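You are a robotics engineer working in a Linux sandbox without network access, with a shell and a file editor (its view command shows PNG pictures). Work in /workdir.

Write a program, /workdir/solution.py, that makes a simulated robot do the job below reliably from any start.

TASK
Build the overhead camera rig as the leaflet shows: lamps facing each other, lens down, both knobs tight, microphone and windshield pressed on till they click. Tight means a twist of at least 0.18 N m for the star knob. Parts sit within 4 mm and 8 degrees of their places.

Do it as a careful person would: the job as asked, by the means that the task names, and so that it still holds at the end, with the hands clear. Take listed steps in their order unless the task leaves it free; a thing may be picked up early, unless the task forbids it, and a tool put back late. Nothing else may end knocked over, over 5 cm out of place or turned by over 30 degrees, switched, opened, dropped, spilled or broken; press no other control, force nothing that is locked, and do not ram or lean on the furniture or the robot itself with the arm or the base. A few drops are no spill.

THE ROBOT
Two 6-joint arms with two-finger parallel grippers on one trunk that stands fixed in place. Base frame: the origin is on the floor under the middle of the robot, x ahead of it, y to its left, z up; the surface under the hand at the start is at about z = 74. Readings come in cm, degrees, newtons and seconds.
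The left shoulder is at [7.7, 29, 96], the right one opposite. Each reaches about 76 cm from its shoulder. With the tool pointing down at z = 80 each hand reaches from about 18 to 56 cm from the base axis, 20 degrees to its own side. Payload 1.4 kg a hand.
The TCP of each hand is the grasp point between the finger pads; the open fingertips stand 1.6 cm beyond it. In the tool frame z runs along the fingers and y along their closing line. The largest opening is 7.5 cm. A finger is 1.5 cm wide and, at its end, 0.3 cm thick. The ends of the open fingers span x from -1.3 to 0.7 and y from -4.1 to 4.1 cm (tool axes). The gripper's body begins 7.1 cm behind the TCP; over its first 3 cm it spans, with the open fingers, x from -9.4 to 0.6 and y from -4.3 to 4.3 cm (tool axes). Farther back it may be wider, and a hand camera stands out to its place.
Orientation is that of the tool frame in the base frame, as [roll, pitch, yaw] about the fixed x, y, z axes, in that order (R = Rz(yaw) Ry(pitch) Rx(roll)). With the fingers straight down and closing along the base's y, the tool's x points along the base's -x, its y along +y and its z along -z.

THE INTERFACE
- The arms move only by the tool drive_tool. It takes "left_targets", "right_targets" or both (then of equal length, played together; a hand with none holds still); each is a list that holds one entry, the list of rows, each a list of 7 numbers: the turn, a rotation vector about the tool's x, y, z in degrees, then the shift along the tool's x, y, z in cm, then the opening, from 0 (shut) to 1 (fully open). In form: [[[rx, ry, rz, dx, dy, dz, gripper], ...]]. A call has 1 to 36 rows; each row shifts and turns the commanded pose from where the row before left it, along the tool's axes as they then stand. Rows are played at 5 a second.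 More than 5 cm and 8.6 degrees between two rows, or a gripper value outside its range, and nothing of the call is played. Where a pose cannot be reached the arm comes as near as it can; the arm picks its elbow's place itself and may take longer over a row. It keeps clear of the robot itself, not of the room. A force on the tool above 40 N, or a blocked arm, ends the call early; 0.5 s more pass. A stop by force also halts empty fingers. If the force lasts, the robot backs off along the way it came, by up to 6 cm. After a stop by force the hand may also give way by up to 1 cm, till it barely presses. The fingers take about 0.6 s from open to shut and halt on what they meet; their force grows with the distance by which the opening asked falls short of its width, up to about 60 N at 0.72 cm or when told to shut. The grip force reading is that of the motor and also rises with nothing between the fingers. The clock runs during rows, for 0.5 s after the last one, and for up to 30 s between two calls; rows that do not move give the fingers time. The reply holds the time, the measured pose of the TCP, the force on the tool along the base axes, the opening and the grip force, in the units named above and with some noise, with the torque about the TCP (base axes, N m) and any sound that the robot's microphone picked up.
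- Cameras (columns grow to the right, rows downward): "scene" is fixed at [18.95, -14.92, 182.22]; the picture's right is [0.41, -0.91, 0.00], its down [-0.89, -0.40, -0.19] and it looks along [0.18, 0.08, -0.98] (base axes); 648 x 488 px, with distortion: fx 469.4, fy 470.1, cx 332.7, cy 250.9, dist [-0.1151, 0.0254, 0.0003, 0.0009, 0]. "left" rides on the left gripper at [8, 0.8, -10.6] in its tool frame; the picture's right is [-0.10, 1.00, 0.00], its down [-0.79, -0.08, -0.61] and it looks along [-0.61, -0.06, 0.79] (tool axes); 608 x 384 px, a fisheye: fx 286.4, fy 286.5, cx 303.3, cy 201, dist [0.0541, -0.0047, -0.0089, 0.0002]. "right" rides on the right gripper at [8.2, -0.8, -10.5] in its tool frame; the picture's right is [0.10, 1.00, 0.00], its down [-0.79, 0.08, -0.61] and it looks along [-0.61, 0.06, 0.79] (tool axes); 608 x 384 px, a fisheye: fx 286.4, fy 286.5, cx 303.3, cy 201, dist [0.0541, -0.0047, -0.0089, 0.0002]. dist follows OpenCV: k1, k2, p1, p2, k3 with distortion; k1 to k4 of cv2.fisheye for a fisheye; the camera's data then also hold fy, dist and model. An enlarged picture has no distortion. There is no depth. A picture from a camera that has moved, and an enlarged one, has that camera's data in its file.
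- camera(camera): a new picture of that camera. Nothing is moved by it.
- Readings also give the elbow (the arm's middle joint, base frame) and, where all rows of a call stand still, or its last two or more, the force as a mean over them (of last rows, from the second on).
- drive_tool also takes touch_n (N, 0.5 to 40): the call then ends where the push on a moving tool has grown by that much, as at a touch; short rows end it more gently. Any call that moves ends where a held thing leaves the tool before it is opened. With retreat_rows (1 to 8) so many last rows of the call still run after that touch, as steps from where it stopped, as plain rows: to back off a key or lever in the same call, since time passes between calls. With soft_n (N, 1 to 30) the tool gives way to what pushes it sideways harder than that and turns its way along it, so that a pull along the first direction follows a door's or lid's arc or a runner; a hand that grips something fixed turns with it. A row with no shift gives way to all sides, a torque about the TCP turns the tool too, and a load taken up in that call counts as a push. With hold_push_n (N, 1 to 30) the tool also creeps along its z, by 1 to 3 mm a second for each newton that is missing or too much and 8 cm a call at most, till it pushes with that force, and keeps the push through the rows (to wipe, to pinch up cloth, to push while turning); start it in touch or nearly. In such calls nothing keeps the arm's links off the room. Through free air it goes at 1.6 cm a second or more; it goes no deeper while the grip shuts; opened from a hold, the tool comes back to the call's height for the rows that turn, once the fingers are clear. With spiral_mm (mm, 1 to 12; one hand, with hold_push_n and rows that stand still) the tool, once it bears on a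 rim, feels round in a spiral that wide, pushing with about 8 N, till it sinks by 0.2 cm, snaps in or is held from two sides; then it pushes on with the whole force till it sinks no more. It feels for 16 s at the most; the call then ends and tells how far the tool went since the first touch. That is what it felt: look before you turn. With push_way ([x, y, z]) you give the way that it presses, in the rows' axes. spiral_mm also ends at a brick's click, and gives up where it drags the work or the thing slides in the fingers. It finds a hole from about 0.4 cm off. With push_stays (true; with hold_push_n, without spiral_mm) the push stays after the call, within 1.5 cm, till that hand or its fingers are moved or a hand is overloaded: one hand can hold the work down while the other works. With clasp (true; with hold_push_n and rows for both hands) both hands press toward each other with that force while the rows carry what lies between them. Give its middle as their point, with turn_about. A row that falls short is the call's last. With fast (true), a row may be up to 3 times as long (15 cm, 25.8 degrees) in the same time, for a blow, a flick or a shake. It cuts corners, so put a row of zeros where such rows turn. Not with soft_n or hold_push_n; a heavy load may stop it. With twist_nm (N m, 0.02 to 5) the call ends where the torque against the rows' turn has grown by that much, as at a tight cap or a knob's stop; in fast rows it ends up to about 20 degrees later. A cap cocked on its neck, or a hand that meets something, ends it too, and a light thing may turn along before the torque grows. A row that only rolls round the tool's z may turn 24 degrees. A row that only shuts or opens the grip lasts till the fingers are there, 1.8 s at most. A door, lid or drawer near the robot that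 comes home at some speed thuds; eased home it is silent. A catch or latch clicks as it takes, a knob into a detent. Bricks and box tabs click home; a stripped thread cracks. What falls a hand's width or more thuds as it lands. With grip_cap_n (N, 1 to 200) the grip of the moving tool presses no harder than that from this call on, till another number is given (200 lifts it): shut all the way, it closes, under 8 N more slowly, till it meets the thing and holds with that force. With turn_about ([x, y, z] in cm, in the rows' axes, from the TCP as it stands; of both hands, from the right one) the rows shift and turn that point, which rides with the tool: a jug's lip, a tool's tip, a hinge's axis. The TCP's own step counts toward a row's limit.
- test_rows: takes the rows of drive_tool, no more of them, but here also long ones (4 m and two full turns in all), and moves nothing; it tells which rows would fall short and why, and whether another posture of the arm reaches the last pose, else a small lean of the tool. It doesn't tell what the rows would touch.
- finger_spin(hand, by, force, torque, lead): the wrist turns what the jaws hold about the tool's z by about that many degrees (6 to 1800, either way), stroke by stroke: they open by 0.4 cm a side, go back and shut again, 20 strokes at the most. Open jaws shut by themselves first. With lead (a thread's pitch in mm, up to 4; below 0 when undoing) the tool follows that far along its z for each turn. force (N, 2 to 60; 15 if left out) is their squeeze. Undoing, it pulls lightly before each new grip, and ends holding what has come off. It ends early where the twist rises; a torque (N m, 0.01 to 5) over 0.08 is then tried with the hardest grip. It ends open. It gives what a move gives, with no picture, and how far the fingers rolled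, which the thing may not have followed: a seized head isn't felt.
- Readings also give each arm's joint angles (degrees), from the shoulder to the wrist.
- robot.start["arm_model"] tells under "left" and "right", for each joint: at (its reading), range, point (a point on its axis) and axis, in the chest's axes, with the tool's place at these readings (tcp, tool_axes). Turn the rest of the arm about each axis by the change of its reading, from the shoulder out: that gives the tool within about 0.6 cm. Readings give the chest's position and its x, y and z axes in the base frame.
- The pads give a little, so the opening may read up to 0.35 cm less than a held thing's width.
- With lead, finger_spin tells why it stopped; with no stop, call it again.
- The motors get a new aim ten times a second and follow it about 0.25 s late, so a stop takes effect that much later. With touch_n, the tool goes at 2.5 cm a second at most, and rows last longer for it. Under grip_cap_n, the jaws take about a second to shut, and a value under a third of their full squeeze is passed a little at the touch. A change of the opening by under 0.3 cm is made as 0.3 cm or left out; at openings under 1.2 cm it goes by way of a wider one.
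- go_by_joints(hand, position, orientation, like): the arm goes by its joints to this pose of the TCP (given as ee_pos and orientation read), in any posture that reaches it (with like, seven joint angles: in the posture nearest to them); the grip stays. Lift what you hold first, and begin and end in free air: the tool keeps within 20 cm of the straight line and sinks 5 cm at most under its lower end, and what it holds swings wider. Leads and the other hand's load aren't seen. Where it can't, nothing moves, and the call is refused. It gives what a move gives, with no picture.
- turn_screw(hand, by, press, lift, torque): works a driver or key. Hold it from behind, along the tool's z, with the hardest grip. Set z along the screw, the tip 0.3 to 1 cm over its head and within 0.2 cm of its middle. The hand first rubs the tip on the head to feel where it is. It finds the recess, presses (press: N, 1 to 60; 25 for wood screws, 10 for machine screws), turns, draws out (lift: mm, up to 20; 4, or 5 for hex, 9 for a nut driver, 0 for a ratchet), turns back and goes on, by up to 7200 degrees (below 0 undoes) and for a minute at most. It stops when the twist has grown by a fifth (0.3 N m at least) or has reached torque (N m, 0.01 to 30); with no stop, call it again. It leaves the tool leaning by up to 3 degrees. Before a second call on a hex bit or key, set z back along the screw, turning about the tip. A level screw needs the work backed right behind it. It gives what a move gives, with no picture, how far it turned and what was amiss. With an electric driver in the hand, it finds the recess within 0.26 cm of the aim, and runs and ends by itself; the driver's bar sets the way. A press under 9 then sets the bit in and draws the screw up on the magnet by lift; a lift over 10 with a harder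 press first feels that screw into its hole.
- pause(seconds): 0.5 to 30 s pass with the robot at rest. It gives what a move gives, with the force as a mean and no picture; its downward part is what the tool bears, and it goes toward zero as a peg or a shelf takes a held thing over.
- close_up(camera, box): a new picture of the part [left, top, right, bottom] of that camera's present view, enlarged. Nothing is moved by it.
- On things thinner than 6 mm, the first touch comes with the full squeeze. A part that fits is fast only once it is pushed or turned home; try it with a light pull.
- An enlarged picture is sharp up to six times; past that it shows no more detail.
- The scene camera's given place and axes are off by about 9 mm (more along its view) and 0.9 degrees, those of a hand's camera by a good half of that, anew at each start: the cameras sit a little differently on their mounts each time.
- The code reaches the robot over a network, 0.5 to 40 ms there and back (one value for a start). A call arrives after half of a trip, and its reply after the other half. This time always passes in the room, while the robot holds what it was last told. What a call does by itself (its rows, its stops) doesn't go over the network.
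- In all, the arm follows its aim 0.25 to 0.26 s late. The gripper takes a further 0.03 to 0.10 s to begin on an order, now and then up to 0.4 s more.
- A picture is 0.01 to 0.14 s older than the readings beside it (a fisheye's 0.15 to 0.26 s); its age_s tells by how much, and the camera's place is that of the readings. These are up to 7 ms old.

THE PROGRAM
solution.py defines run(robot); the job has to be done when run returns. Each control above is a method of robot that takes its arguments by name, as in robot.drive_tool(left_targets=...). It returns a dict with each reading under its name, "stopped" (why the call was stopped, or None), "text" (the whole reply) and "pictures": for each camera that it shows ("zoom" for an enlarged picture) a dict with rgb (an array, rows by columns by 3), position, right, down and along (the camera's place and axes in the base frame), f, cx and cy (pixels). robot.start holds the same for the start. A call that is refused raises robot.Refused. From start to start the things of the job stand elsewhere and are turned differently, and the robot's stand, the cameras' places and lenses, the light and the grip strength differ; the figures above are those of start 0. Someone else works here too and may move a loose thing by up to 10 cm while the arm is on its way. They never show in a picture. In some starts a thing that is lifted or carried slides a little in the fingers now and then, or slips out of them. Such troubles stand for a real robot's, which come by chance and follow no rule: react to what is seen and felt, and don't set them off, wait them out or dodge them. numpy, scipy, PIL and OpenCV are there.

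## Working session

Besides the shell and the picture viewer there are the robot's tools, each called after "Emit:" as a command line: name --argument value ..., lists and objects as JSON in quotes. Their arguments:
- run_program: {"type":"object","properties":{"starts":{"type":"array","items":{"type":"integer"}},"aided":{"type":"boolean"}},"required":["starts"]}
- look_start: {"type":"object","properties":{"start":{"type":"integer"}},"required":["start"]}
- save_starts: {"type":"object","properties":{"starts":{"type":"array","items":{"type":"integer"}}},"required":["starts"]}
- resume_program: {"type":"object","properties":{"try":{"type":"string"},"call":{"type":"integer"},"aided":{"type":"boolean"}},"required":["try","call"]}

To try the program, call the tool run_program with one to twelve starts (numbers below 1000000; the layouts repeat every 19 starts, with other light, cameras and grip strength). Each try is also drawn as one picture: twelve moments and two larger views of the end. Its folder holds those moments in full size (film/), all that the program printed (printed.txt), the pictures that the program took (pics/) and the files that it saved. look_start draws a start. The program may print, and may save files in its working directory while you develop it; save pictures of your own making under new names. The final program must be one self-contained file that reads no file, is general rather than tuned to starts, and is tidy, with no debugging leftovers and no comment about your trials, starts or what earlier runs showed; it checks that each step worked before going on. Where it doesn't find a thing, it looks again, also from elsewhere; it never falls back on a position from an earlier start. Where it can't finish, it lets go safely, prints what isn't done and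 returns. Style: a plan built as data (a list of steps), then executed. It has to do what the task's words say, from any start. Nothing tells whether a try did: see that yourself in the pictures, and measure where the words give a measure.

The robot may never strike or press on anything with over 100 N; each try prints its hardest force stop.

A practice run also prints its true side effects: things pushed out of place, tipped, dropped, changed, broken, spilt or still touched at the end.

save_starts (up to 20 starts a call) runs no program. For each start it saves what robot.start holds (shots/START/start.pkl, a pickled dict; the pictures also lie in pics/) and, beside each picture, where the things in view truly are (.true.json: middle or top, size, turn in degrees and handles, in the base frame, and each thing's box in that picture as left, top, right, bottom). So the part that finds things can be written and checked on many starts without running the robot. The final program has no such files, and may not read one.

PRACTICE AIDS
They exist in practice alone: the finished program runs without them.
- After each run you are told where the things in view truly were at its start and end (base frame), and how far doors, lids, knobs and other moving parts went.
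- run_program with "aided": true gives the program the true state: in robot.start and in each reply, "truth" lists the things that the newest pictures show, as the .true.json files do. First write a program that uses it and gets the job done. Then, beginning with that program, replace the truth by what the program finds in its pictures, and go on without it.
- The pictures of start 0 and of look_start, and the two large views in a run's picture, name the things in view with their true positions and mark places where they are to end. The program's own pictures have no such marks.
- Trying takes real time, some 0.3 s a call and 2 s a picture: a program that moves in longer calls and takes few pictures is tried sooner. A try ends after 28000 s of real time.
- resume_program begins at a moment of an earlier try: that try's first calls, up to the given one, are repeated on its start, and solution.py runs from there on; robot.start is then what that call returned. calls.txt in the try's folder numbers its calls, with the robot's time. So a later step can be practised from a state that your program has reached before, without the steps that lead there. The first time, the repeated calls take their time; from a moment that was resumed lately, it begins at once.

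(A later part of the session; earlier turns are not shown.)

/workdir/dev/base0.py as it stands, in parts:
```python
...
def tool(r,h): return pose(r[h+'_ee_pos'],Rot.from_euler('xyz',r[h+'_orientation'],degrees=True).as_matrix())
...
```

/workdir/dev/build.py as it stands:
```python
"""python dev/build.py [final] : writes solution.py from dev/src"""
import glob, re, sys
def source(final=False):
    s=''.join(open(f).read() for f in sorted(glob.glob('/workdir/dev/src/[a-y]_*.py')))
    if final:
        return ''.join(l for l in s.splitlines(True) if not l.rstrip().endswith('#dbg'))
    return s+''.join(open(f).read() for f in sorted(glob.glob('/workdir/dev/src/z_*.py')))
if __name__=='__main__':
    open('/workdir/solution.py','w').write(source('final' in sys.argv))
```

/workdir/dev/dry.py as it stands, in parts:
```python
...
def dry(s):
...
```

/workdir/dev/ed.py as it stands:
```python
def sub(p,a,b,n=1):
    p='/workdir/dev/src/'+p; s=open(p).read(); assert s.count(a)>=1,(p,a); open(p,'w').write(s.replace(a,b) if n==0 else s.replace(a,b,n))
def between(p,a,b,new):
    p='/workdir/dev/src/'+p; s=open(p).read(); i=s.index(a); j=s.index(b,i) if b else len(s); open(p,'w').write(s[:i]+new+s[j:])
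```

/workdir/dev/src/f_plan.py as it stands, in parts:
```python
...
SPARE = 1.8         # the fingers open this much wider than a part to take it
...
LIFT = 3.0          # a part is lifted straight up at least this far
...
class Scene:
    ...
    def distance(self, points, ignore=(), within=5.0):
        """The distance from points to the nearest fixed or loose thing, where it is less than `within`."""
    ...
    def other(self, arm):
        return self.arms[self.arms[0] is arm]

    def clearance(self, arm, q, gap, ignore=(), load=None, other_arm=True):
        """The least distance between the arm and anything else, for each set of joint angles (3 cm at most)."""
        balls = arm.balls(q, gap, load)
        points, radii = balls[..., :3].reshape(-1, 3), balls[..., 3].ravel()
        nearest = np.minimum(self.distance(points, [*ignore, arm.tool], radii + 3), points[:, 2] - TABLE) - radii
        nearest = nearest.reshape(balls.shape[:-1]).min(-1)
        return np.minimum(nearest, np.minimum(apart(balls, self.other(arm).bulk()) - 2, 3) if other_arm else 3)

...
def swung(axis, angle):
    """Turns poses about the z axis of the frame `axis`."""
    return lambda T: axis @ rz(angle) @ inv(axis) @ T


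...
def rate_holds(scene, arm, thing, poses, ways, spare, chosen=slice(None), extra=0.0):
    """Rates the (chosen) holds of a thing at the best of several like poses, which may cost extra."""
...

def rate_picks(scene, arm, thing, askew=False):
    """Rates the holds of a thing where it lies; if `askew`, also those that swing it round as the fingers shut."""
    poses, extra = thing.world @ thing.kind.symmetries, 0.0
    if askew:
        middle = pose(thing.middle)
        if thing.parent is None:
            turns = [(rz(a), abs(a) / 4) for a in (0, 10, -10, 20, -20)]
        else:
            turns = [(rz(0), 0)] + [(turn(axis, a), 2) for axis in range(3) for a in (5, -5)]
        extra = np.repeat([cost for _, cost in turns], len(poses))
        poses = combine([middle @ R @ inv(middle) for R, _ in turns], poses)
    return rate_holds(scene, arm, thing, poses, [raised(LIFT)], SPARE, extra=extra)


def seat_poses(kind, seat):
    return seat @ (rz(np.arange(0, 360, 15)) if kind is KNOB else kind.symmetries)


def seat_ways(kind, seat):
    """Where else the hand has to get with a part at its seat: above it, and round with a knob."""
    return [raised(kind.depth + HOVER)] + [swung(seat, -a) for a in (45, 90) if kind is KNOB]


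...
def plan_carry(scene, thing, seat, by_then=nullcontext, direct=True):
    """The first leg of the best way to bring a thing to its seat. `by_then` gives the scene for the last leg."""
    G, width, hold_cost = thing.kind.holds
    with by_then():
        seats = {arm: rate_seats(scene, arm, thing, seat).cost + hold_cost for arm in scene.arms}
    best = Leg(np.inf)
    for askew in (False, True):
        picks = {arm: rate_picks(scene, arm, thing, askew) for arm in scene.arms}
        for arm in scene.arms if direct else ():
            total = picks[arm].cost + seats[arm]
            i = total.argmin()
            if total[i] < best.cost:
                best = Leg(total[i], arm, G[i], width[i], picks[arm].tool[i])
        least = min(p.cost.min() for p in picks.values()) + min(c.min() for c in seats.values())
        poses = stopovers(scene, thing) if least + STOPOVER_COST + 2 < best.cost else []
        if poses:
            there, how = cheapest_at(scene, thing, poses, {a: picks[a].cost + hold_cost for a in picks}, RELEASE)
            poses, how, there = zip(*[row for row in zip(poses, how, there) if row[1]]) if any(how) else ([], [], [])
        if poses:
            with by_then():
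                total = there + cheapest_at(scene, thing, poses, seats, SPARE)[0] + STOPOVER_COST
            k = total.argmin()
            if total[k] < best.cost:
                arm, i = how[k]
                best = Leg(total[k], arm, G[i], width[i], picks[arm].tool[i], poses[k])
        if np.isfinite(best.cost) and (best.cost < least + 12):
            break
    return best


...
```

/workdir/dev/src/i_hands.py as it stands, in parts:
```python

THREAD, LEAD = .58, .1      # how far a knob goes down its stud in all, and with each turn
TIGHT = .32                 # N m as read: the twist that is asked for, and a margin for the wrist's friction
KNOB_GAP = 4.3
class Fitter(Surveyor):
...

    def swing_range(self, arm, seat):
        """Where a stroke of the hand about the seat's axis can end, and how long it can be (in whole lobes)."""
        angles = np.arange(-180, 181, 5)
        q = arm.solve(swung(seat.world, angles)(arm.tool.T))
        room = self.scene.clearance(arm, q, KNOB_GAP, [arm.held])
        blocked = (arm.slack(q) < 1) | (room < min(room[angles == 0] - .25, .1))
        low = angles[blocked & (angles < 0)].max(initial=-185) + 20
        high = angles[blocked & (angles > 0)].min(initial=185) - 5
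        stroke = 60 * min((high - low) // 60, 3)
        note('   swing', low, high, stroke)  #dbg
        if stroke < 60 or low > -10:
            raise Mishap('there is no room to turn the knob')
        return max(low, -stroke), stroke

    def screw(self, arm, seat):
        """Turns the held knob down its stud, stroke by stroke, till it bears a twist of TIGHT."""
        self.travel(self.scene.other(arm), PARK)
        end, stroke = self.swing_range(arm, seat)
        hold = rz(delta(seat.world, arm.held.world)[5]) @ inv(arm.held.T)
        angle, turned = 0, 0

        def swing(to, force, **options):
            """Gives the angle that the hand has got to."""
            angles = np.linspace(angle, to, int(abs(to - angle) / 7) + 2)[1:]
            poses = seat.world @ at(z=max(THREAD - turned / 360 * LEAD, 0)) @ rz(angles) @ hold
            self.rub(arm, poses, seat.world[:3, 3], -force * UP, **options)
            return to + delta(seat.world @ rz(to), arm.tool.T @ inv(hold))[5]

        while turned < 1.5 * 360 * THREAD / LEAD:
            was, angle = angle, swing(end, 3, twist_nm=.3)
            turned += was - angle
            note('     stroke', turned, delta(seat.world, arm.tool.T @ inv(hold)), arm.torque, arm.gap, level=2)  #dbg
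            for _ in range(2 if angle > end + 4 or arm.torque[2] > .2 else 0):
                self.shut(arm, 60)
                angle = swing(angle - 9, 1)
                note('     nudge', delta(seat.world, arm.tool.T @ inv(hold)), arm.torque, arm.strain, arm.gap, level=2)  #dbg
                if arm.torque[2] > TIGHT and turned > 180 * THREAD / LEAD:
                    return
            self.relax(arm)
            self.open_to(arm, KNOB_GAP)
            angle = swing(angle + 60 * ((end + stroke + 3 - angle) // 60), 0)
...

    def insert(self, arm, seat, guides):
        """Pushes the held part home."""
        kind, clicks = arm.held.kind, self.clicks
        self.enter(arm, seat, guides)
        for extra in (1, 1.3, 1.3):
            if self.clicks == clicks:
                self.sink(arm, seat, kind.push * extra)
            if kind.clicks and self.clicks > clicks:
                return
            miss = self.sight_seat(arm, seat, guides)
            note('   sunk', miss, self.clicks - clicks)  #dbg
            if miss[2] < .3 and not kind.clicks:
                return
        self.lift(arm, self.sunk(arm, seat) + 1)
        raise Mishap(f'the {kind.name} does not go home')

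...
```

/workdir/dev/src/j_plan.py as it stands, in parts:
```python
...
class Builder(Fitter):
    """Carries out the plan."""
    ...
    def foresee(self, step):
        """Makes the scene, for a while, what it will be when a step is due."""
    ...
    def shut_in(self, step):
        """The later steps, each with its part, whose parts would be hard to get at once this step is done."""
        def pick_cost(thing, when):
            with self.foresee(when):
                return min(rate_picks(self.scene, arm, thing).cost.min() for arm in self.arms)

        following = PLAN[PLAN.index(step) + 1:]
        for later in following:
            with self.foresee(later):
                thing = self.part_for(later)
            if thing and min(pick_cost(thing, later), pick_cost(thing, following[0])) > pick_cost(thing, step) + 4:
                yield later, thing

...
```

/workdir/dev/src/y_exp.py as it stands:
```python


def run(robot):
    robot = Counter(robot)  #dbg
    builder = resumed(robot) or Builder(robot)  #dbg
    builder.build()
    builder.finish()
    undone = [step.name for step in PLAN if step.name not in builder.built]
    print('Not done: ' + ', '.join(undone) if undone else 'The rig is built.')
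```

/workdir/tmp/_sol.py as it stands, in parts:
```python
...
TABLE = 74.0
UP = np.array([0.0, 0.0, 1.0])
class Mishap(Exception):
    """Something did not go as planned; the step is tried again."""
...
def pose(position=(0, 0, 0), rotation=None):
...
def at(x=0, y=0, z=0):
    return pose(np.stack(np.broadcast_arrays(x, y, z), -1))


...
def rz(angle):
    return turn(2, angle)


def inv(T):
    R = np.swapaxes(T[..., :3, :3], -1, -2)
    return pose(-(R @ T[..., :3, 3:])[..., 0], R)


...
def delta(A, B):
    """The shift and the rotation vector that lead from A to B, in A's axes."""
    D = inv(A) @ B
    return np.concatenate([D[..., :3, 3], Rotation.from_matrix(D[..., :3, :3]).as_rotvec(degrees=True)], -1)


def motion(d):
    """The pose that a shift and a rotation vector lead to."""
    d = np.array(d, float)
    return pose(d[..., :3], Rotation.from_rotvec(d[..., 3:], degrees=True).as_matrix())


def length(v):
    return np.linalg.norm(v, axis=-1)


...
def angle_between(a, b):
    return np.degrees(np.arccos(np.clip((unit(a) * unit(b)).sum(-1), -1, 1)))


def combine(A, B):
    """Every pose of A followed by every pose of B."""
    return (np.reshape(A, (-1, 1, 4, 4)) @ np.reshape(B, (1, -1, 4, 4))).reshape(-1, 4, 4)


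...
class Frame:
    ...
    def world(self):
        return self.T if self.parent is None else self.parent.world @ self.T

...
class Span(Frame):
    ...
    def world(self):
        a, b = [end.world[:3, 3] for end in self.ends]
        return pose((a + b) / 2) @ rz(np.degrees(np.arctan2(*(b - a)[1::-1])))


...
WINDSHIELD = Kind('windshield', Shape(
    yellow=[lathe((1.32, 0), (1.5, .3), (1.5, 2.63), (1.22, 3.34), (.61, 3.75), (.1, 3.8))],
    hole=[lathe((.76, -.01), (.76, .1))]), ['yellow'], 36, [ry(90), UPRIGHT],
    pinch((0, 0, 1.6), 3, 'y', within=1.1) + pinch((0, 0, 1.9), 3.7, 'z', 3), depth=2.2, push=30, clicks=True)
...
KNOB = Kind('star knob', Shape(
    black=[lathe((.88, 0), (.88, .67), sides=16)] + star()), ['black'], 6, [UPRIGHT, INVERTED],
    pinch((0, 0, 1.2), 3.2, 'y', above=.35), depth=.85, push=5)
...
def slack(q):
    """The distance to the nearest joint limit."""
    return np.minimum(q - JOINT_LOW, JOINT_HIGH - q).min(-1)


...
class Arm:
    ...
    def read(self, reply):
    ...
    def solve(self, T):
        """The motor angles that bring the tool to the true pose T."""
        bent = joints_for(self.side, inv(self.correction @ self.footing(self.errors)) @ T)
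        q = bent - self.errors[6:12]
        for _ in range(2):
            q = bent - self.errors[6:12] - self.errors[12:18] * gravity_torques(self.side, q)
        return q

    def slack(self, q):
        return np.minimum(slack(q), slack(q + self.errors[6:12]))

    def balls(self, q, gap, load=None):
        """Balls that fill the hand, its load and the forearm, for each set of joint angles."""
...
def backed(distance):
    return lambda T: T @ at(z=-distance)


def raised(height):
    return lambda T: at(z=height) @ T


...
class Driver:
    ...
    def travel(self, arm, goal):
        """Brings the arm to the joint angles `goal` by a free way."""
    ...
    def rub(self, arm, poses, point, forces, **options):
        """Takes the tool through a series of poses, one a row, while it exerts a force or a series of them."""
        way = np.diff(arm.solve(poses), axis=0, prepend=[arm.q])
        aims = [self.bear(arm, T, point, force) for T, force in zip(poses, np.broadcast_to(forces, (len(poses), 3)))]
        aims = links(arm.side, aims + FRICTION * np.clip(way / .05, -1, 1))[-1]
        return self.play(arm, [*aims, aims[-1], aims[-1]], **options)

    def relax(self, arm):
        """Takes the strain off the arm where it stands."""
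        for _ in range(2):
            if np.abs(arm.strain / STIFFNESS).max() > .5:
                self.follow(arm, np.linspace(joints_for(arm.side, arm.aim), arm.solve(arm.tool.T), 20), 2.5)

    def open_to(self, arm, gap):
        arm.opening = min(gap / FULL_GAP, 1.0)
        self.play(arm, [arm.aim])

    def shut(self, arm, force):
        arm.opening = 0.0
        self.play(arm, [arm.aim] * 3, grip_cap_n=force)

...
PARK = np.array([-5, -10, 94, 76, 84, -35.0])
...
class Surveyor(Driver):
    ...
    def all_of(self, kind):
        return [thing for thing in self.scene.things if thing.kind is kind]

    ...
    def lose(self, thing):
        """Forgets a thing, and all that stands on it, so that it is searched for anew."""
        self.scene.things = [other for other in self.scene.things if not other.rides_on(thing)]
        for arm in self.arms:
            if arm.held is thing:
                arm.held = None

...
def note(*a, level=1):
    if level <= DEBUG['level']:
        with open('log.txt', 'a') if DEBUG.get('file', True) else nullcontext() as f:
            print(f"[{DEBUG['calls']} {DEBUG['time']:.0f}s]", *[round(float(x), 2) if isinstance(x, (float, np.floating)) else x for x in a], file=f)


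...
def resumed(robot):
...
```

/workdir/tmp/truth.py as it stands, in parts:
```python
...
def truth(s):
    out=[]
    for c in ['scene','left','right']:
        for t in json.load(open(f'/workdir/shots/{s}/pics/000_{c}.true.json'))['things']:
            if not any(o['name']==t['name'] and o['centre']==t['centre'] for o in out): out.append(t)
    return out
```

```bash
cd /workdir && export OMP_NUM_THREADS=1 && cat > tmp/e1.py <<'EOF'
exec(open('dev/ed.py').read())
sub('f_plan.py','for a in (45, 90) if kind is KNOB','for a in (30, 60) if kind is KNOB')
between('i_hands.py','    def swing_range(','    def insert(','''    def swing_range(self, arm, seat):
        """The angles about the seat's axis at which the hand's strokes begin and end."""
        angles = np.arange(-180, 181, 5)
        q = arm.solve(swung(seat.world, angles)(arm.tool.T))
        room = self.scene.clearance(arm, q, KNOB_GAP, [arm.held])
        blocked = (arm.slack(q) < 1) | (room < min(room[angles == 0] - .25, .1))
        low = angles[blocked & (angles < 0)].max(initial=-185) + 5
        high = angles[blocked & (angles > 0)].min(initial=185) - 5
        stroke = min(high - low if high - low < LOBE else (high - low) // LOBE * LOBE, 3 * LOBE)
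        note('   swing', low, high, stroke)  #dbg
        if stroke < 40:
            raise Mishap('there is no room to turn the knob')
        end = np.clip(-stroke, (low + high - stroke) / 2 - 10, (low + high - stroke) / 2 + 10).clip(low, high - stroke)
        return end + stroke, end

    def screw(self, arm, seat):
        """Turns the held knob down its stud, stroke by stroke, till it bears a twist of TIGHT."""
        self.travel(self.scene.other(arm), PARK)
        begin, end = self.swing_range(arm, seat)
        hold = rz(delta(seat.world, arm.held.world)[5]) @ inv(arm.held.T)
        angle, turned, resists = 0, 0, False

        def swing(to, force, **options):
            """Gives the angle that the hand has got to."""
            angles = np.linspace(angle, to, int(abs(to - angle) / 7) + 2)[1:]
            poses = seat.world @ at(z=THREAD * max(1 - turned / FULL_TURN, 0)) @ rz(angles) @ hold
            self.rub(arm, poses, seat.world[:3, 3], -force * UP, **options)
            return to + delta(seat.world @ rz(to), arm.tool.T @ inv(hold))[5]

        for _ in range(120):
            if angle < end + NUDGE:
                self.relax(arm)
                self.open_to(arm, KNOB_GAP)
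                angle, resists = swing(begin, 0), False
                self.shut(arm, 20)
            if arm.gap < 2.3:
                self.lose(arm.held)
                raise Mishap('the knob has come off')
            if turned > 1.6 * FULL_TURN:
                break
            if resists:
                self.shut(arm, 60)
            was, angle = angle, swing(angle - NUDGE, 1) if resists else swing(end, 3, twist_nm=.3)
            turned += was - angle
            note('     nudge' if resists else '     stroke', turned, delta(seat.world, arm.tool.T @ inv(hold)), arm.torque, arm.gap, level=2)  #dbg
            if resists and arm.torque[2] > TIGHT:
                if turned > .45 * FULL_TURN:
                    return
                end = min(angle + NUDGE, begin - 30)    # too soon for the knob: the hand has met something
            resists = not resists or arm.torque[2] > TIGHT / 2
        raise Mishap('the knob does not get tight')

''')
between('i_hands.py','THREAD, LEAD','TIGHT = ','''THREAD, FULL_TURN = .58, 2100   # how far a knob goes down its stud, and how far it turns on the way
LOBE, NUDGE = 60, 9             # the angle between its lobes, and the steps by which it is tightened
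''')
sub('i_hands.py','TIGHT = .32                 #','TIGHT = .32                     #')
sub('j_plan.py','rate_picks(self.scene, arm, thing).cost.min()','rate_picks(self.scene, arm, thing, askew=True).cost.min()')
sub('y_exp.py','''    builder = resumed(robot) or Builder(robot)  #dbg
''','''    builder = Builder(robot)
    builder = resumed(robot) or builder  #dbg
''')
EOF
python tmp/e1.py && cat dev/src/y_exp.py dev/lib.py && cat > tmp/t18.py <<'EOF'
exec(open('/workdir/dev/dry.py').read().split("if __name__")[0])
b=builder(18)
w=b.all_of(WINDSHIELD)[0]
print(w.middle, [ (t['name'],np.round(t['centre'],1)) for t in truth(18)])
arm=b.arms[1]
G,width,_=w.kind.holds
T=combine(w.world@w.kind.symmetries,G)
lean=angle_between(T[:,:3,2],-UP); slant=np.abs(90-angle_between(T[:,:3,1],UP))
ok=(lean<100)&(slant<16); print(ok.sum())
sl=arm.slack(arm.solve(T)); print((ok&(sl>2)).sum())
k=ok&(sl>2)
gap=np.resize(width,len(T))+SPARE
c=b.scene.clearance(arm,arm.solve(T[k]),gap[k],[w],other_arm=False); print(np.sort(c)[::-1][:20])
print(b.scene.distance(np.array([w.middle]),[w]))
EOF
python tmp/t18.py
```

```text
def run(robot):
    robot = Counter(robot)  #dbg
    builder = Builder(robot)
    builder = resumed(robot) or builder  #dbg
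    builder.build()
    builder.finish()
    undone = [step.name for step in PLAN if step.name not in builder.built]
    print('Not done: ' + ', '.join(undone) if undone else 'The rig is built.')
import sys, pickle, time, json
sys.path[:0]=['/workdir/dev','/workdir/tmp']
from build import source
open('/workdir/tmp/_sol.py','w').write(source())
exec(compile(source(),'/workdir/tmp/_sol.py','exec'))
exec(open('/workdir/dev/mont.py').read())
from truth import truth
np.set_printoptions(precision=2,suppress=True,linewidth=190)
def start(s): return pickle.load(open(f'/workdir/shots/{s}/start.pkl','rb'))
KINDS={'square post':POST,'video lamp':LAMP,'orange filter':ORANGE_FILTER,'blue filter':BLUE_FILTER,'cross bar':BAR,'camera cradle':CRADLE,'little camera':CAMERA,'star knob':KNOB,'microphone':MICROPHONE,'windshield':WINDSHIELD,'rig base':BASE,'filter block':FILTER_BLOCK,'post block':POST_BLOCK}
BASES={5:(41.5,4),11:(51.5,-6),16:(46.5,-6)}
def true_thing(t):
    k=KINDS[t['name']]; c=t['centre']; y=t['yaw']
    if k is MICROPHONE and t['tilt']>45: T=at(c[0],c[1],TABLE)@rz(y+177)@k.rests[0]
    elif k is WINDSHIELD and t['tilt']>45: T=at(c[0],c[1],TABLE)@rz(y)@k.rests[0]
    else: T=at(c[0],c[1],t['foot_top_z'][0])@rz(y+{LAMP:180,BASE:90}.get(k,0))
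    return Thing(k,T)
def true_things(s):
    th=[true_thing(t) for t in truth(s) if t['name'] in KINDS]
    if not any(t.kind is BASE for t in th): th.append(Thing(BASE,at(*BASES[s%19],TABLE)))
    if not any(t.kind is POST_BLOCK for t in th):
        P=[t.T for t in th if t.kind is POST]; T=P[0].copy(); T[:3,3]=(P[0][:3,3]+P[1][:3,3])/2-[0,0,.6]; th.append(Thing(POST_BLOCK,T))
    if not any(t.kind is FILTER_BLOCK for t in th):
        P=[t.T for t in th if t.kind in(BLUE_FILTER,ORANGE_FILTER)]; T=P[0].copy(); T[:3,3]=(P[0][:3,3]+P[1][:3,3])/2-[0,0,.6]; th.append(Thing(FILTER_BLOCK,T))
    return th
exec(open('/workdir/dev/shapefit.py').read())
def start_view(s,n):
    C={**pickle.load(open('/workdir/tmp/camsa.pkl','rb')),**pickle.load(open('/workdir/tmp/camsb.pkl','rb'))}
    st=start(s); a=Arm(n,st); a.camera.T=C[s,n][2]; v=View(st['pictures'][n],a).freeze(); v.camera.T=C[s,n][0]; v.good=C[s,n][1]
    return v
DEBUG['file']=False
import glob
def got(run,name,i=-1): return restore(sorted(glob.glob(f'/workdir/runs/{run}/{name}_*.pkl'),key=lambda p:int(p.split('_')[-1][:-4]))[i])
[ 70.5  -28.8   75.49] [('square post', array([54.6, 17.7, 83. ])), ('video lamp', array([36.3, 17.4, 78. ])), ('orange filter', array([ 54.4, -38.8,  77.5])), ('square post', array([56.8, 11.5, 83. ])), ('video lamp', array([ 71.3, -18.3,  78. ])), ('blue filter', array([ 55.7, -32.3,  77.5])), ('cross bar', array([42.3, -4.6, 74.5])), ('camera cradle', array([ 51.8, -47.7,  75.2])), ('little camera', array([53. , 34.3, 75.9])), ('star knob', array([47.7, 24.9, 75. ])), ('star knob', array([47.3, 19.4, 75. ])), ('microphone', array([ 43.2, -34.6,  75.1])), ('windshield', array([ 70.5, -28.8,  75.5])), ('post block', array([55.7, 14.6, 75.4])), ('filter block', array([ 55.2, -35.6,  75.1])), ('rig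 base', array([ 56.5, -11. ,  76.7]))]
267
35
[-1.37 -1.71 -1.72 -1.89 -2.05 -2.79 -2.79 -2.91 -2.93 -3.07 -3.23 -3.91 -4.11 -4.23 -5.17 -5.39 -5.49 -6.39 -6.64 -6.72]
[69.3]
```

```bash
cd /workdir && export OMP_NUM_THREADS=1 && cat >> tmp/t18.py <<'EOF'
print(w.T, b.leaf)
Tk=T[k]; q=arm.solve(Tk); B=arm.balls(q,gap[k])
for i in np.argsort(-c)[:35:2]:
    bl=B[i]; d=b.scene.distance(bl[:,:3],[w],9)-bl[:,3]; dz=bl[:,2]-TABLE-bl[:,3]
    print(lean[k][i].round(), slant[k][i].round(), np.resize(width,len(T))[k][i], Tk[i,:3,2], 'x',Tk[i,:3,0], sl[k][i].round(), 'thing',d.min().round(2), bl[d.argmin()], 'table', dz.min().round(2), d.argmin(), dz.argmin())
print([ (t['name'],t['yaw'],t['tilt']) for t in truth(18) if t['name']=='windshield'])
EOF
python tmp/t18.py | tail -25; ls shots/18/pics shots/18
```

```text
[-1.37 -1.71 -1.72 -1.89 -2.05 -2.79 -2.79 -2.91 -2.93 -3.07 -3.23 -3.91 -4.11 -4.23 -5.17 -5.39 -5.49 -6.39 -6.64 -6.72]
[69.3]
[[  0.     0.56   0.83  68.93]
 [ -0.     0.83  -0.56 -27.74]
 [ -1.     0.     0.    75.49]
 [  0.     0.     0.     1.  ]] False
45.0 0.0 3.0 [ 0.59 -0.4  -0.71] x [-0.59  0.4  -0.71] 13.0 thing -1.37 [ 57.39 -21.09  77.99   2.7 ] table 0.45 80 4
46.0 10.0 3.0 [ 0.65 -0.29 -0.7 ] x [-0.52  0.5  -0.7 ] 31.0 thing -1.72 [ 57.16 -21.44  77.79   2.7 ] table 0.02 80 5
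41.0 10.0 3.0 [ 0.61 -0.25 -0.75] x [-0.57  0.52 -0.63] 21.0 thing -2.05 [ 57.25 -21.77  79.09   2.7 ] table 0.02 80 5
60.0 0.0 3.0 [ 0.72 -0.48 -0.5 ] x [-0.41  0.28 -0.87] 39.0 thing -2.61 [ 57.31 -21.03  73.91   2.7 ] table -2.79 80 80
61.0 10.0 3.0 [ 0.77 -0.41 -0.49] x [-0.33  0.4  -0.85] 45.0 thing -2.47 [ 57.48 -20.79  73.77   2.7 ] table -2.93 80 80
56.0 10.0 3.0 [ 0.73 -0.38 -0.56] x [-0.4   0.44 -0.81] 45.0 thing -3.23 [ 57.27 -20.94  75.12   2.7 ] table -1.58 80 80
65.0 0.0 3.0 [ 0.75 -0.51 -0.42] x [-0.35  0.24 -0.91] 36.0 thing -1.29 [ 57.48 -21.14  72.59   2.7 ] table -4.11 80 80
70.0 10.0 3.0 [ 0.75 -0.57 -0.34] x [-0.37  0.06 -0.93] 29.0 thing -1.94 [ 58.8  -21.09  74.64   1.3 ] table -5.17 79 80
70.0 10.0 3.0 [ 0.81 -0.48 -0.34] x [-0.19  0.33 -0.93] 38.0 thing -1.94 [ 58.96 -20.84  74.64   1.3 ] table -5.49 79 80
75.0 0.0 3.0 [ 0.8  -0.54 -0.26] x [-0.21  0.14 -0.97] 32.0 thing -1.1 [ 59.52 -21.4   75.85   1.3 ] table -6.64 78 80
80.0 10.0 3.0 [ 0.8  -0.58 -0.17] x [-0.24 -0.04 -0.97] 28.0 thing -2.03 [ 59.46 -21.52  74.73   1.3 ] table -7.58 78 80
80.0 10.0 3.0 [ 0.83 -0.53 -0.17] x [-0.05  0.24 -0.97] 33.0 thing -2.03 [ 59.61 -21.29  74.73   1.3 ] table -7.9 78 80
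85.0 0.0 3.0 [ 0.83 -0.56 -0.09] x [-0.07  0.05 -1.  ] 29.0 thing -2.15 [ 61.16 -22.5   80.86   4.  ] table -9.0 74 80
90.0 10.0 3.0 [ 0.83 -0.56  0.  ] x [-0.1  -0.14 -0.98] 24.0 thing -2.49 [ 61.23 -21.63  79.82   4.  ] table -9.79 74 80
90.0 10.0 3.0 [ 0.83 -0.56  0.  ] x [ 0.1   0.14 -0.98] 21.0 thing -3.45 [ 60.38 -22.89  79.82   4.  ] table -10.12 74 80
95.0 0.0 3.0 [ 0.83 -0.56  0.09] x [ 0.07 -0.05 -1.  ] 14.0 thing -3.39 [ 60.52 -22.07  78.88   4.  ] table -11.12 74 80
100.0 10.0 3.0 [ 0.83 -0.53  0.17] x [ 0.05 -0.24 -0.97] 8.0 thing -5.37 [ 48.85 -20.23  75.08   4.8 ] table -11.74 84 80
100.0 0.0 3.0 [ 0.82 -0.55  0.17] x [ 0.14 -0.1  -0.98] 7.0 thing -5.43 [ 48.73 -20.4   75.02   4.8 ] table -12.07 84 80
[('windshield', -34.0, 90)]
shots/18:
pics
start.pkl

shots/18/pics:
000_left.json
000_left.png
000_left.true.json
000_right.json
000_right.png
000_right.true.json
000_scene.json
000_scene.png
000_scene.true.json
```

```bash
cd /workdir && export OMP_NUM_THREADS=1 && cat > tmp/t18.py <<'EOF'
exec(open('/workdir/dev/dry.py').read().split("if __name__")[0])
b=builder(18)
w=b.all_of(WINDSHIELD)[0]
arm=b.arms[1]
G,width,_=w.kind.holds
mid=pose(w.middle)
for a in (-40,-30,-20,-10,0,10,20,30,40,50):
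    T=combine(mid@rz(a)@inv(mid)@w.world@w.kind.symmetries,G)
    lean=angle_between(T[:,:3,2],-UP); slant=np.abs(90-angle_between(T[:,:3,1],UP))
    sl=arm.slack(arm.solve(T)); k=(lean<100)&(slant<16)&(sl>0)
    if not k.any(): continue
    gap=np.resize(width,len(T))+SPARE
    c=b.scene.clearance(arm,arm.solve(T[k]),gap[k],[w],other_arm=False)
    for i in np.argsort(-c)[:3]:
        B=arm.balls(arm.solve(T[k][i]),gap[k][i]); d=np.minimum(b.scene.distance(B[:,:3],[w],9),B[:,2]-TABLE)-B[:,3]
        print(a,'lean',lean[k][i].round(),slant[k][i].round(),'slack',sl[k][i].round(),arm.solve(T[k][i]).round(),'clear',c[i].round(2),B[d.argmin()])
EOF
python tmp/t18.py
```

```text
-30 lean 80.0 10.0 slack 1.0 [ 15.  92.  28.   8. 164.  48.] clear -7.9 [ 64.65 -16.27  68.8    2.7 ]
-20 lean 46.0 10.0 slack 3.0 [  7.  82.  25.  38. 124.  55.] clear -0.57 [ 60.48 -17.32  77.79   2.7 ]
-20 lean 31.0 10.0 slack 0.0 [  10.   85.   25.   47.  113. -118.] clear -0.79 [ 60.64 -21.51  78.56   1.9 ]
-20 lean 36.0 10.0 slack 0.0 [  11.   82.   33.   39.  118. -118.] clear -1.38 [ 61.06 -22.43  75.52   1.25]
-10 lean 41.0 10.0 slack 11.0 [  5.  78.  33.  33. 113.  45.] clear 0.02 [ 68.89 -30.52  74.17   0.15]
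-10 lean 46.0 10.0 slack 23.0 [  6.  73.  45.  22. 118.  44.] clear -0.57 [ 58.64 -19.23  77.79   2.7 ]
-10 lean 50.0 0.0 slack 6.0 [  8.  82.  28.  33. 128.  40.] clear -1.72 [ 58.83 -18.83  76.64   2.7 ]
0 lean 45.0 0.0 slack 13.0 [  6.  78.  35.  29. 117.  31.] clear -1.37 [ 57.39 -21.09  77.99   2.7 ]
0 lean 51.0 10.0 slack 1.0 [  9.  85.  23.  33. 127.  25.] clear -1.56 [ 57.39 -20.83  76.79   2.7 ]
0 lean 50.0 0.0 slack 26.0 [  7.  73.  48.  16. 120.  29.] clear -1.71 [ 57.27 -21.    76.64   2.7 ]
10 lean 36.0 10.0 slack 7.0 [ 1. 79. 29. 35. 97. 26.] clear -1.67 [ 56.47 -24.53  80.35   2.7 ]
10 lean 51.0 10.0 slack 43.0 [  3.  65.  65.  -2. 105.  25.] clear -1.89 [ 56.04 -23.59  76.46   2.7 ]
10 lean 46.0 10.0 slack 35.0 [  3.  68.  57.   9. 102.  26.] clear -1.92 [ 56.08 -23.86  77.79   2.7 ]
20 lean 36.0 10.0 slack 6.0 [-0. 80. 28. 34. 90. 17.] clear -0.74 [ 55.95 -27.03  80.35   2.7 ]
20 lean 41.0 10.0 slack 26.0 [ 0. 71. 48. 19. 92. 17.] clear -1.03 [ 55.64 -26.73  79.09   2.7 ]
20 lean 46.0 10.0 slack 37.0 [ 1. 67. 59.  7. 94. 18.] clear -1.04 [ 55.44 -26.44  77.79   2.7 ]
30 lean 41.0 10.0 slack 17.0 [  5.  75.  39.  25. 103.   0.] clear -0.48 [ 55.6  -28.01  79.41   2.7 ]
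30 lean 46.0 10.0 slack 31.0 [  5.  70.  53.  11. 103.  -1.] clear -0.62 [ 55.32 -28.23  78.11   2.7 ]
30 lean 45.0 0.0 slack 34.0 [ 2. 68. 56.  9. 94.  4.] clear -1.03 [ 55.29 -28.67  77.99   2.7 ]
40 lean 51.0 10.0 slack 45.0 [  3.  65.  67.  -4.  94. -10.] clear -2.26 [ 55.33 -31.12  76.79   2.7 ]
40 lean 50.0 0.0 slack 43.0 [ 0. 65. 65. -2. 85. -4.] clear -2.33 [ 55.36 -31.33  76.64   2.7 ]
40 lean 46.0 10.0 slack 36.0 [ 3. 68. 58.  7. 95. -9.] clear -2.34 [ 55.45 -30.87  78.11   2.7 ]
50 lean 41.0 10.0 slack 2.0 [-4. 83. 24. 36. 70. -9.] clear -1.56 [ 56.6  -34.43  79.09   2.7 ]
50 lean 40.0 0.0 slack 17.0 [ -1.  75.  39.  26.  79. -13.] clear -1.86 [ 56.42 -33.81  79.31   2.7 ]
50 lean 36.0 10.0 slack 6.0 [  2.  80.  28.  34.  90. -17.] clear -1.89 [ 56.52 -32.84  80.68   2.7 ]
```

View /workdir/shots/18/pics/000_scene.png

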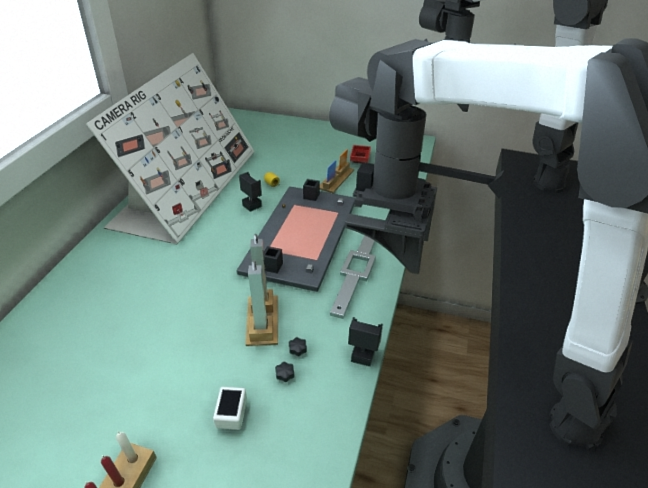

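```bash
cd /workdir && export OMP_NUM_THREADS=1 && cat > tmp/e1.py <<'EOF'
exec(open('dev/ed.py').read())
sub('f_plan.py','''            turns = [(rz(a), abs(a) / 4) for a in (0, 10, -10, 20, -20)]
''','''            turns = [(at(z=up) @ rz(a), abs(a) / 4 + 5 * up) for a in (0, 7, -7, 14, -14, 20, -20) for up in (0, .3)]
''')
sub('f_plan.py','''if `askew`, also those that swing it round as the fingers shut."""''','''if `askew`, also with the hand a little off them."""''')
sub('j_plan.py','''            with self.foresee(when):
                return min(rate_picks(self.scene, arm, thing, askew=True).cost.min() for arm in self.arms)
''','''            with self.foresee(when):
                costs = (min(rate_picks(self.scene, arm, thing, askew).cost.min() for arm in self.arms)
                         for askew in (False, True))
                return next(filter(np.isfinite, costs), np.inf)
''')
sub('j_plan.py','''            if thing and min(pick_cost(thing, later), pick_cost(thing, following[0])) > pick_cost(thing, step) + 4:
''','''            if thing and pick_cost(thing, later) > (now := pick_cost(thing, step) + 4) < pick_cost(thing, following[0]):
''')
EOF
python tmp/e1.py && (python dev/dry.py "range(18,9,-1)" > tmp/d1.txt 2>&1 & python dev/dry.py "range(0,10)" > tmp/d2.txt 2>&1; wait; cat tmp/d2.txt tmp/d1.txt)
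```

```text
0 * 10r5r 9l4l 2r 1l 3r 3r 3r 2l 9r 4r 4l 3r 7l3r (18s)
1 * 4r 8r4r 1r 1l 3r 3r 5r 2l 4r 4r 4l 4r 4l (15s)
2 * 9r4r 4r 2r 2r 3r 3r 14l5r 3l 4r 4r 4l 4r 4r (16s)
3 * 5r 9r4r 1r 2l 3r 4r 3l 2l 4l 5l 5r 6r 4l (15s)
4 * 9r4r 4r 3r 2l 3r 3r 3r 2l 4r 9l4r 9l4l 3r 3l (17s)
5 * 12r4l 8r 2r 2l 3r 4r 3l 2l 4l 4r 4l 7r3l 4l (16s)
6 * 10r5r 4r 1r 1r 3r 3r 3r 2l 4r 4r 4r 3r 6l3r (16s)
7 * 9r4r 4r 2r 4l1l 3r 3r 3r 2l 4r 5r 4l 3r 4r (19s)
8 * 10r4r 4r 2r 1l 2r 3r 4r 2l 4r 4r 4l 4r 5l (16s)
9 * 4r 4r 6r2r 1l 3r 4r 5l 2l 4r 10l4r 6l 7r4r 4l (15s)
18 ? 4r !!windshieldinf[ 70. -29.] 8r1r 2r 3r 4r 3r 3l 8r 5r 5l 5r 7l4r (17s)
17 ? 5r 13r4r 8r2r 2l 3r 3r 4r 2l <right knob 14> 5r 4r 5l 4r 5l (18s)
16 ? 9r4r 4r 2r 3l 3r 3r 4l 2l 4r 8r 4l 4r 4l (16s)
15 ? 4r 4r 2r 2l 3r 3r 3r 2l 4l 5l 6l 5r 4r (15s)
14 ? 9r4r 4r 1r 2r 7r 7r 4l 2l 4r 4r 4l 3r 5l (15s)
13 ? 9r4r 4r 3r 2l 2r 3r 3r 2l 4r 7r 5l 4r 4r (16s)
12 ? 10r4r 4r 1r 2r 2r 3r 3r 2l 4r 4r 4r 3r 6l (15s)
11 ? 10r4r 8r4r 1r 3l 3r 3r 5l 3l 5r 10l4r 5l 4r 7l4r (15s)
10 * 10r4r 12r4r 1r 3l 3r 3r 4r 2l 4r 4r 4r 3r 3r (15s)
```

```bash
cd /workdir && export OMP_NUM_THREADS=1 && cat > tmp/t18.py <<'EOF'
exec(open('/workdir/dev/dry.py').read().split("if __name__")[0])
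b=builder(18)
w=b.all_of(WINDSHIELD)[0]
arm=b.arms[1]
G,width,_=w.kind.holds
mid=pose(w.middle)
for a in (-20,-14,-10,-7,0,7,14,20,25,30):
  for up in (.3,.6):
    T=combine(mid@at(z=up)@rz(a)@inv(mid)@w.world@w.kind.symmetries,G)
    lean=angle_between(T[:,:3,2],-UP); slant=np.abs(90-angle_between(T[:,:3,1],UP))
    sl=arm.slack(arm.solve(T)); k=(lean<100)&(slant<16)&(sl>2)
    if not k.any(): continue
    gap=np.resize(width,len(T))+SPARE
    c=b.scene.clearance(arm,arm.solve(T[k]),gap[k],[w],other_arm=False)
    for i in np.argsort(-c)[:1]:
        t=T[k][i]; B=arm.balls(arm.solve(t),gap[k][i]); d=np.minimum(b.scene.distance(B[:,:3],[w],9),B[:,2]-TABLE)-B[:,3]
        S=np.array([raised(3)(t),backed(2.25)(t),backed(4.5)(t)])
        print(a,up,'lean',lean[k][i].round(),slant[k][i].round(),'slack',sl[k][i].round(),arm.solve(t).round(),'clear',c[i].round(2),B[d.argmin()],arm.slack(arm.solve(S)),b.scene.clearance(arm,arm.solve(S),4.8,[w],other_arm=False))
EOF
python tmp/t18.py
```

```text
-20 0.3 lean 46.0 10.0 slack 3.0 [  7.  82.  25.  39. 124.  55.] clear -0.27 [ 60.48 -17.32  78.09   2.7 ] [-1.32 15.16 22.32] [2.62 1.3  2.44]
-20 0.6 lean 46.0 10.0 slack 3.0 [  7.  82.  25.  39. 124.  55.] clear 0.03 [ 60.48 -17.32  78.39   2.7 ] [-2.24 14.97 22.09] [2.8  1.6  2.68]
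-14 0.3 lean 41.0 10.0 slack 2.0 [  5.  82.  24.  39. 116.  49.] clear 0.32 [ 68.77 -30.4   74.47   0.15] [-3.83 16.08 23.94] [2.02 2.02 2.94]
-14 0.6 lean 41.0 10.0 slack 2.0 [  5.  81.  24.  40. 116.  49.] clear 0.62 [ 68.77 -30.4   74.77   0.15] [-5.71 15.85 23.68] [2.21 2.24 3.  ]
-10 0.3 lean 41.0 10.0 slack 11.0 [  5.  78.  33.  33. 113.  45.] clear 0.14 [ 58.67 -19.58  79.39   2.7 ] [ 7.93 21.49 28.87] [1.43 1.31 2.91]
-10 0.6 lean 41.0 10.0 slack 10.0 [  5.  77.  32.  34. 113.  45.] clear 0.16 [ 58.67 -19.58  79.69   2.7 ] [ 7.49 21.31 28.64] [1.65 1.44 3.  ]
-7 0.3 lean 46.0 10.0 slack 26.0 [  5.  72.  48.  19. 115.  41.] clear -0.26 [ 58.16 -19.86  78.09   2.7 ] [24.72 33.83 40.28] [0.36 0.7  2.13]
-7 0.6 lean 46.0 10.0 slack 26.0 [  5.  71.  48.  20. 115.  41.] clear -0.14 [ 58.16 -19.86  78.39   2.7 ] [24.54 33.74 40.15] [0.54 0.74 2.25]
0 0.3 lean 45.0 0.0 slack 13.0 [  6.  77.  35.  29. 117.  31.] clear -1.37 [ 57.39 -21.09  78.29   2.7 ] [10.8  23.24 30.63] [-0.39 -0.29  1.59]
0 0.6 lean 50.0 0.0 slack 26.0 [  7.  72.  48.  16. 120.  29.] clear -1.28 [ 57.27 -21.    77.24   2.7 ] [25.17 34.01 40.45] [-1.05 -0.11  1.51]
7 0.3 lean 36.0 10.0 slack 6.0 [ 2. 79. 28. 36. 99. 29.] clear -1.44 [ 56.72 -23.81  80.65   2.7 ] [ 0.96 19.63 28.24] [1.56 0.69 2.9 ]
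7 0.6 lean 36.0 10.0 slack 5.0 [ 2. 79. 27. 36. 99. 29.] clear -1.14 [ 56.72 -23.81  80.95   2.7 ] [ 0.09 19.4  27.98] [1.86 0.96 3.  ]
14 0.3 lean 36.0 10.0 slack 7.0 [ 1. 79. 29. 34. 94. 23.] clear -1.29 [ 56.21 -25.52  80.65   2.7 ] [ 3.   20.72 29.37] [1.6  0.95 3.  ]
14 0.6 lean 36.0 10.0 slack 7.0 [ 1. 79. 29. 35. 94. 23.] clear -1.02 [ 56.21 -25.52  80.95   2.7 ] [ 2.3  20.5  29.12] [1.9 1.2 3. ]
20 0.3 lean 36.0 10.0 slack 6.0 [-0. 79. 28. 35. 90. 17.] clear -0.57 [ 55.95 -27.03  80.65   2.7 ] [ 1.44 20.22 29.06] [1.85 1.32 2.98]
20 0.6 lean 36.0 10.0 slack 6.0 [-0. 79. 28. 35. 90. 17.] clear -0.38 [ 55.95 -27.03  80.95   2.7 ] [ 0.62 19.99 28.81] [2.07 1.48 3.  ]
25 0.3 lean 46.0 10.0 slack 37.0 [ 0. 67. 59.  7. 89. 13.] clear -0.17 [ 55.3  -27.76  78.09   2.7 ] [35.95 44.96 52.06] [-0.07  0.62  1.94]
25 0.6 lean 46.0 10.0 slack 37.0 [ 0. 67. 59.  7. 89. 13.] clear -0.17 [ 55.3  -27.76  78.39   2.7 ] [35.83 44.9  51.96] [0.02 0.62 2.  ]
30 0.3 lean 41.0 10.0 slack 17.0 [  5.  75.  39.  25. 103.   0.] clear -0.48 [ 55.6  -28.01  79.71   2.7 ] [14.92 27.54 35.47] [0.51 0.6  2.45]
30 0.6 lean 41.0 10.0 slack 17.0 [  5.  75.  39.  26. 103.   0.] clear -0.48 [ 55.6  -28.01  80.01   2.7 ] [14.63 27.4  35.29] [0.73 0.71 2.62]
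```

```bash
cd /workdir && export OMP_NUM_THREADS=1 && cat > tmp/e1.py <<'EOF'
exec(open('dev/ed.py').read())
between('f_plan.py','def rate_picks(','def seat_poses(','''def rate_picks(scene, arm, thing, askew=0):
    """Rates the holds of a thing where it lies. Each number `askew` adds other ways to put the hand a little off them."""
    limits = (.2, .2, .4, 3, 3, 20) if thing.parent is None else (0, 0, .2, 5, 5, 5)
    offsets = np.random.default_rng(askew).uniform((-1, -1, 0, -1, -1, -1), 1, (20 if askew else 0, 6)) * limits
    offsets, middle = np.vstack([np.zeros(6), offsets]), pose(thing.middle)
    poses = combine(middle @ motion(offsets) @ inv(middle), thing.world @ thing.kind.symmetries)
    extra = np.repeat(length(offsets * (5, 5, 5, .3, .3, .25)), thing.kind.folds)
    return rate_holds(scene, arm, thing, poses, [raised(LIFT)], SPARE, extra=extra)


''')
sub('f_plan.py','    for askew in (False, True):\n','    for askew in range(10):\n')
sub('f_plan.py','''        if np.isfinite(best.cost) and (best.cost < least + 12):
''','''        if best.cost < least + 12 + 5 * askew:
''')
sub('j_plan.py','''                costs = (min(rate_picks(self.scene, arm, thing, askew).cost.min() for arm in self.arms)
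                         for askew in (False, True))
''','''                costs = (min(rate_picks(self.scene, arm, thing, askew).cost.min() for arm in self.arms) for askew in range(3))
''')
EOF
python tmp/e1.py && python dev/dry.py "[18,17,2]"
```

```text
18 ? 4r 15r4r 8r1r 2r 3r 4r 3r 3l 8r 5r 5l 5r 7l4r (17s)
17 ? 5r 13r4r 8r2r 2l 3r 3r 4r 2l <right knob 15> 5r 4r 5l 4r 5l (20s)
2 * 9r4r 4r 2r 2r 3r 3r 14l5r 3l 4r 4r 4l 4r 4r (15s)
```

```bash
cd /workdir && python dev/build.py && python -m pyflakes solution.py 2>/dev/null | head; python -c "import ast;ast.parse(open('/workdir/solution.py').read())"
```

```text
(no output)
```

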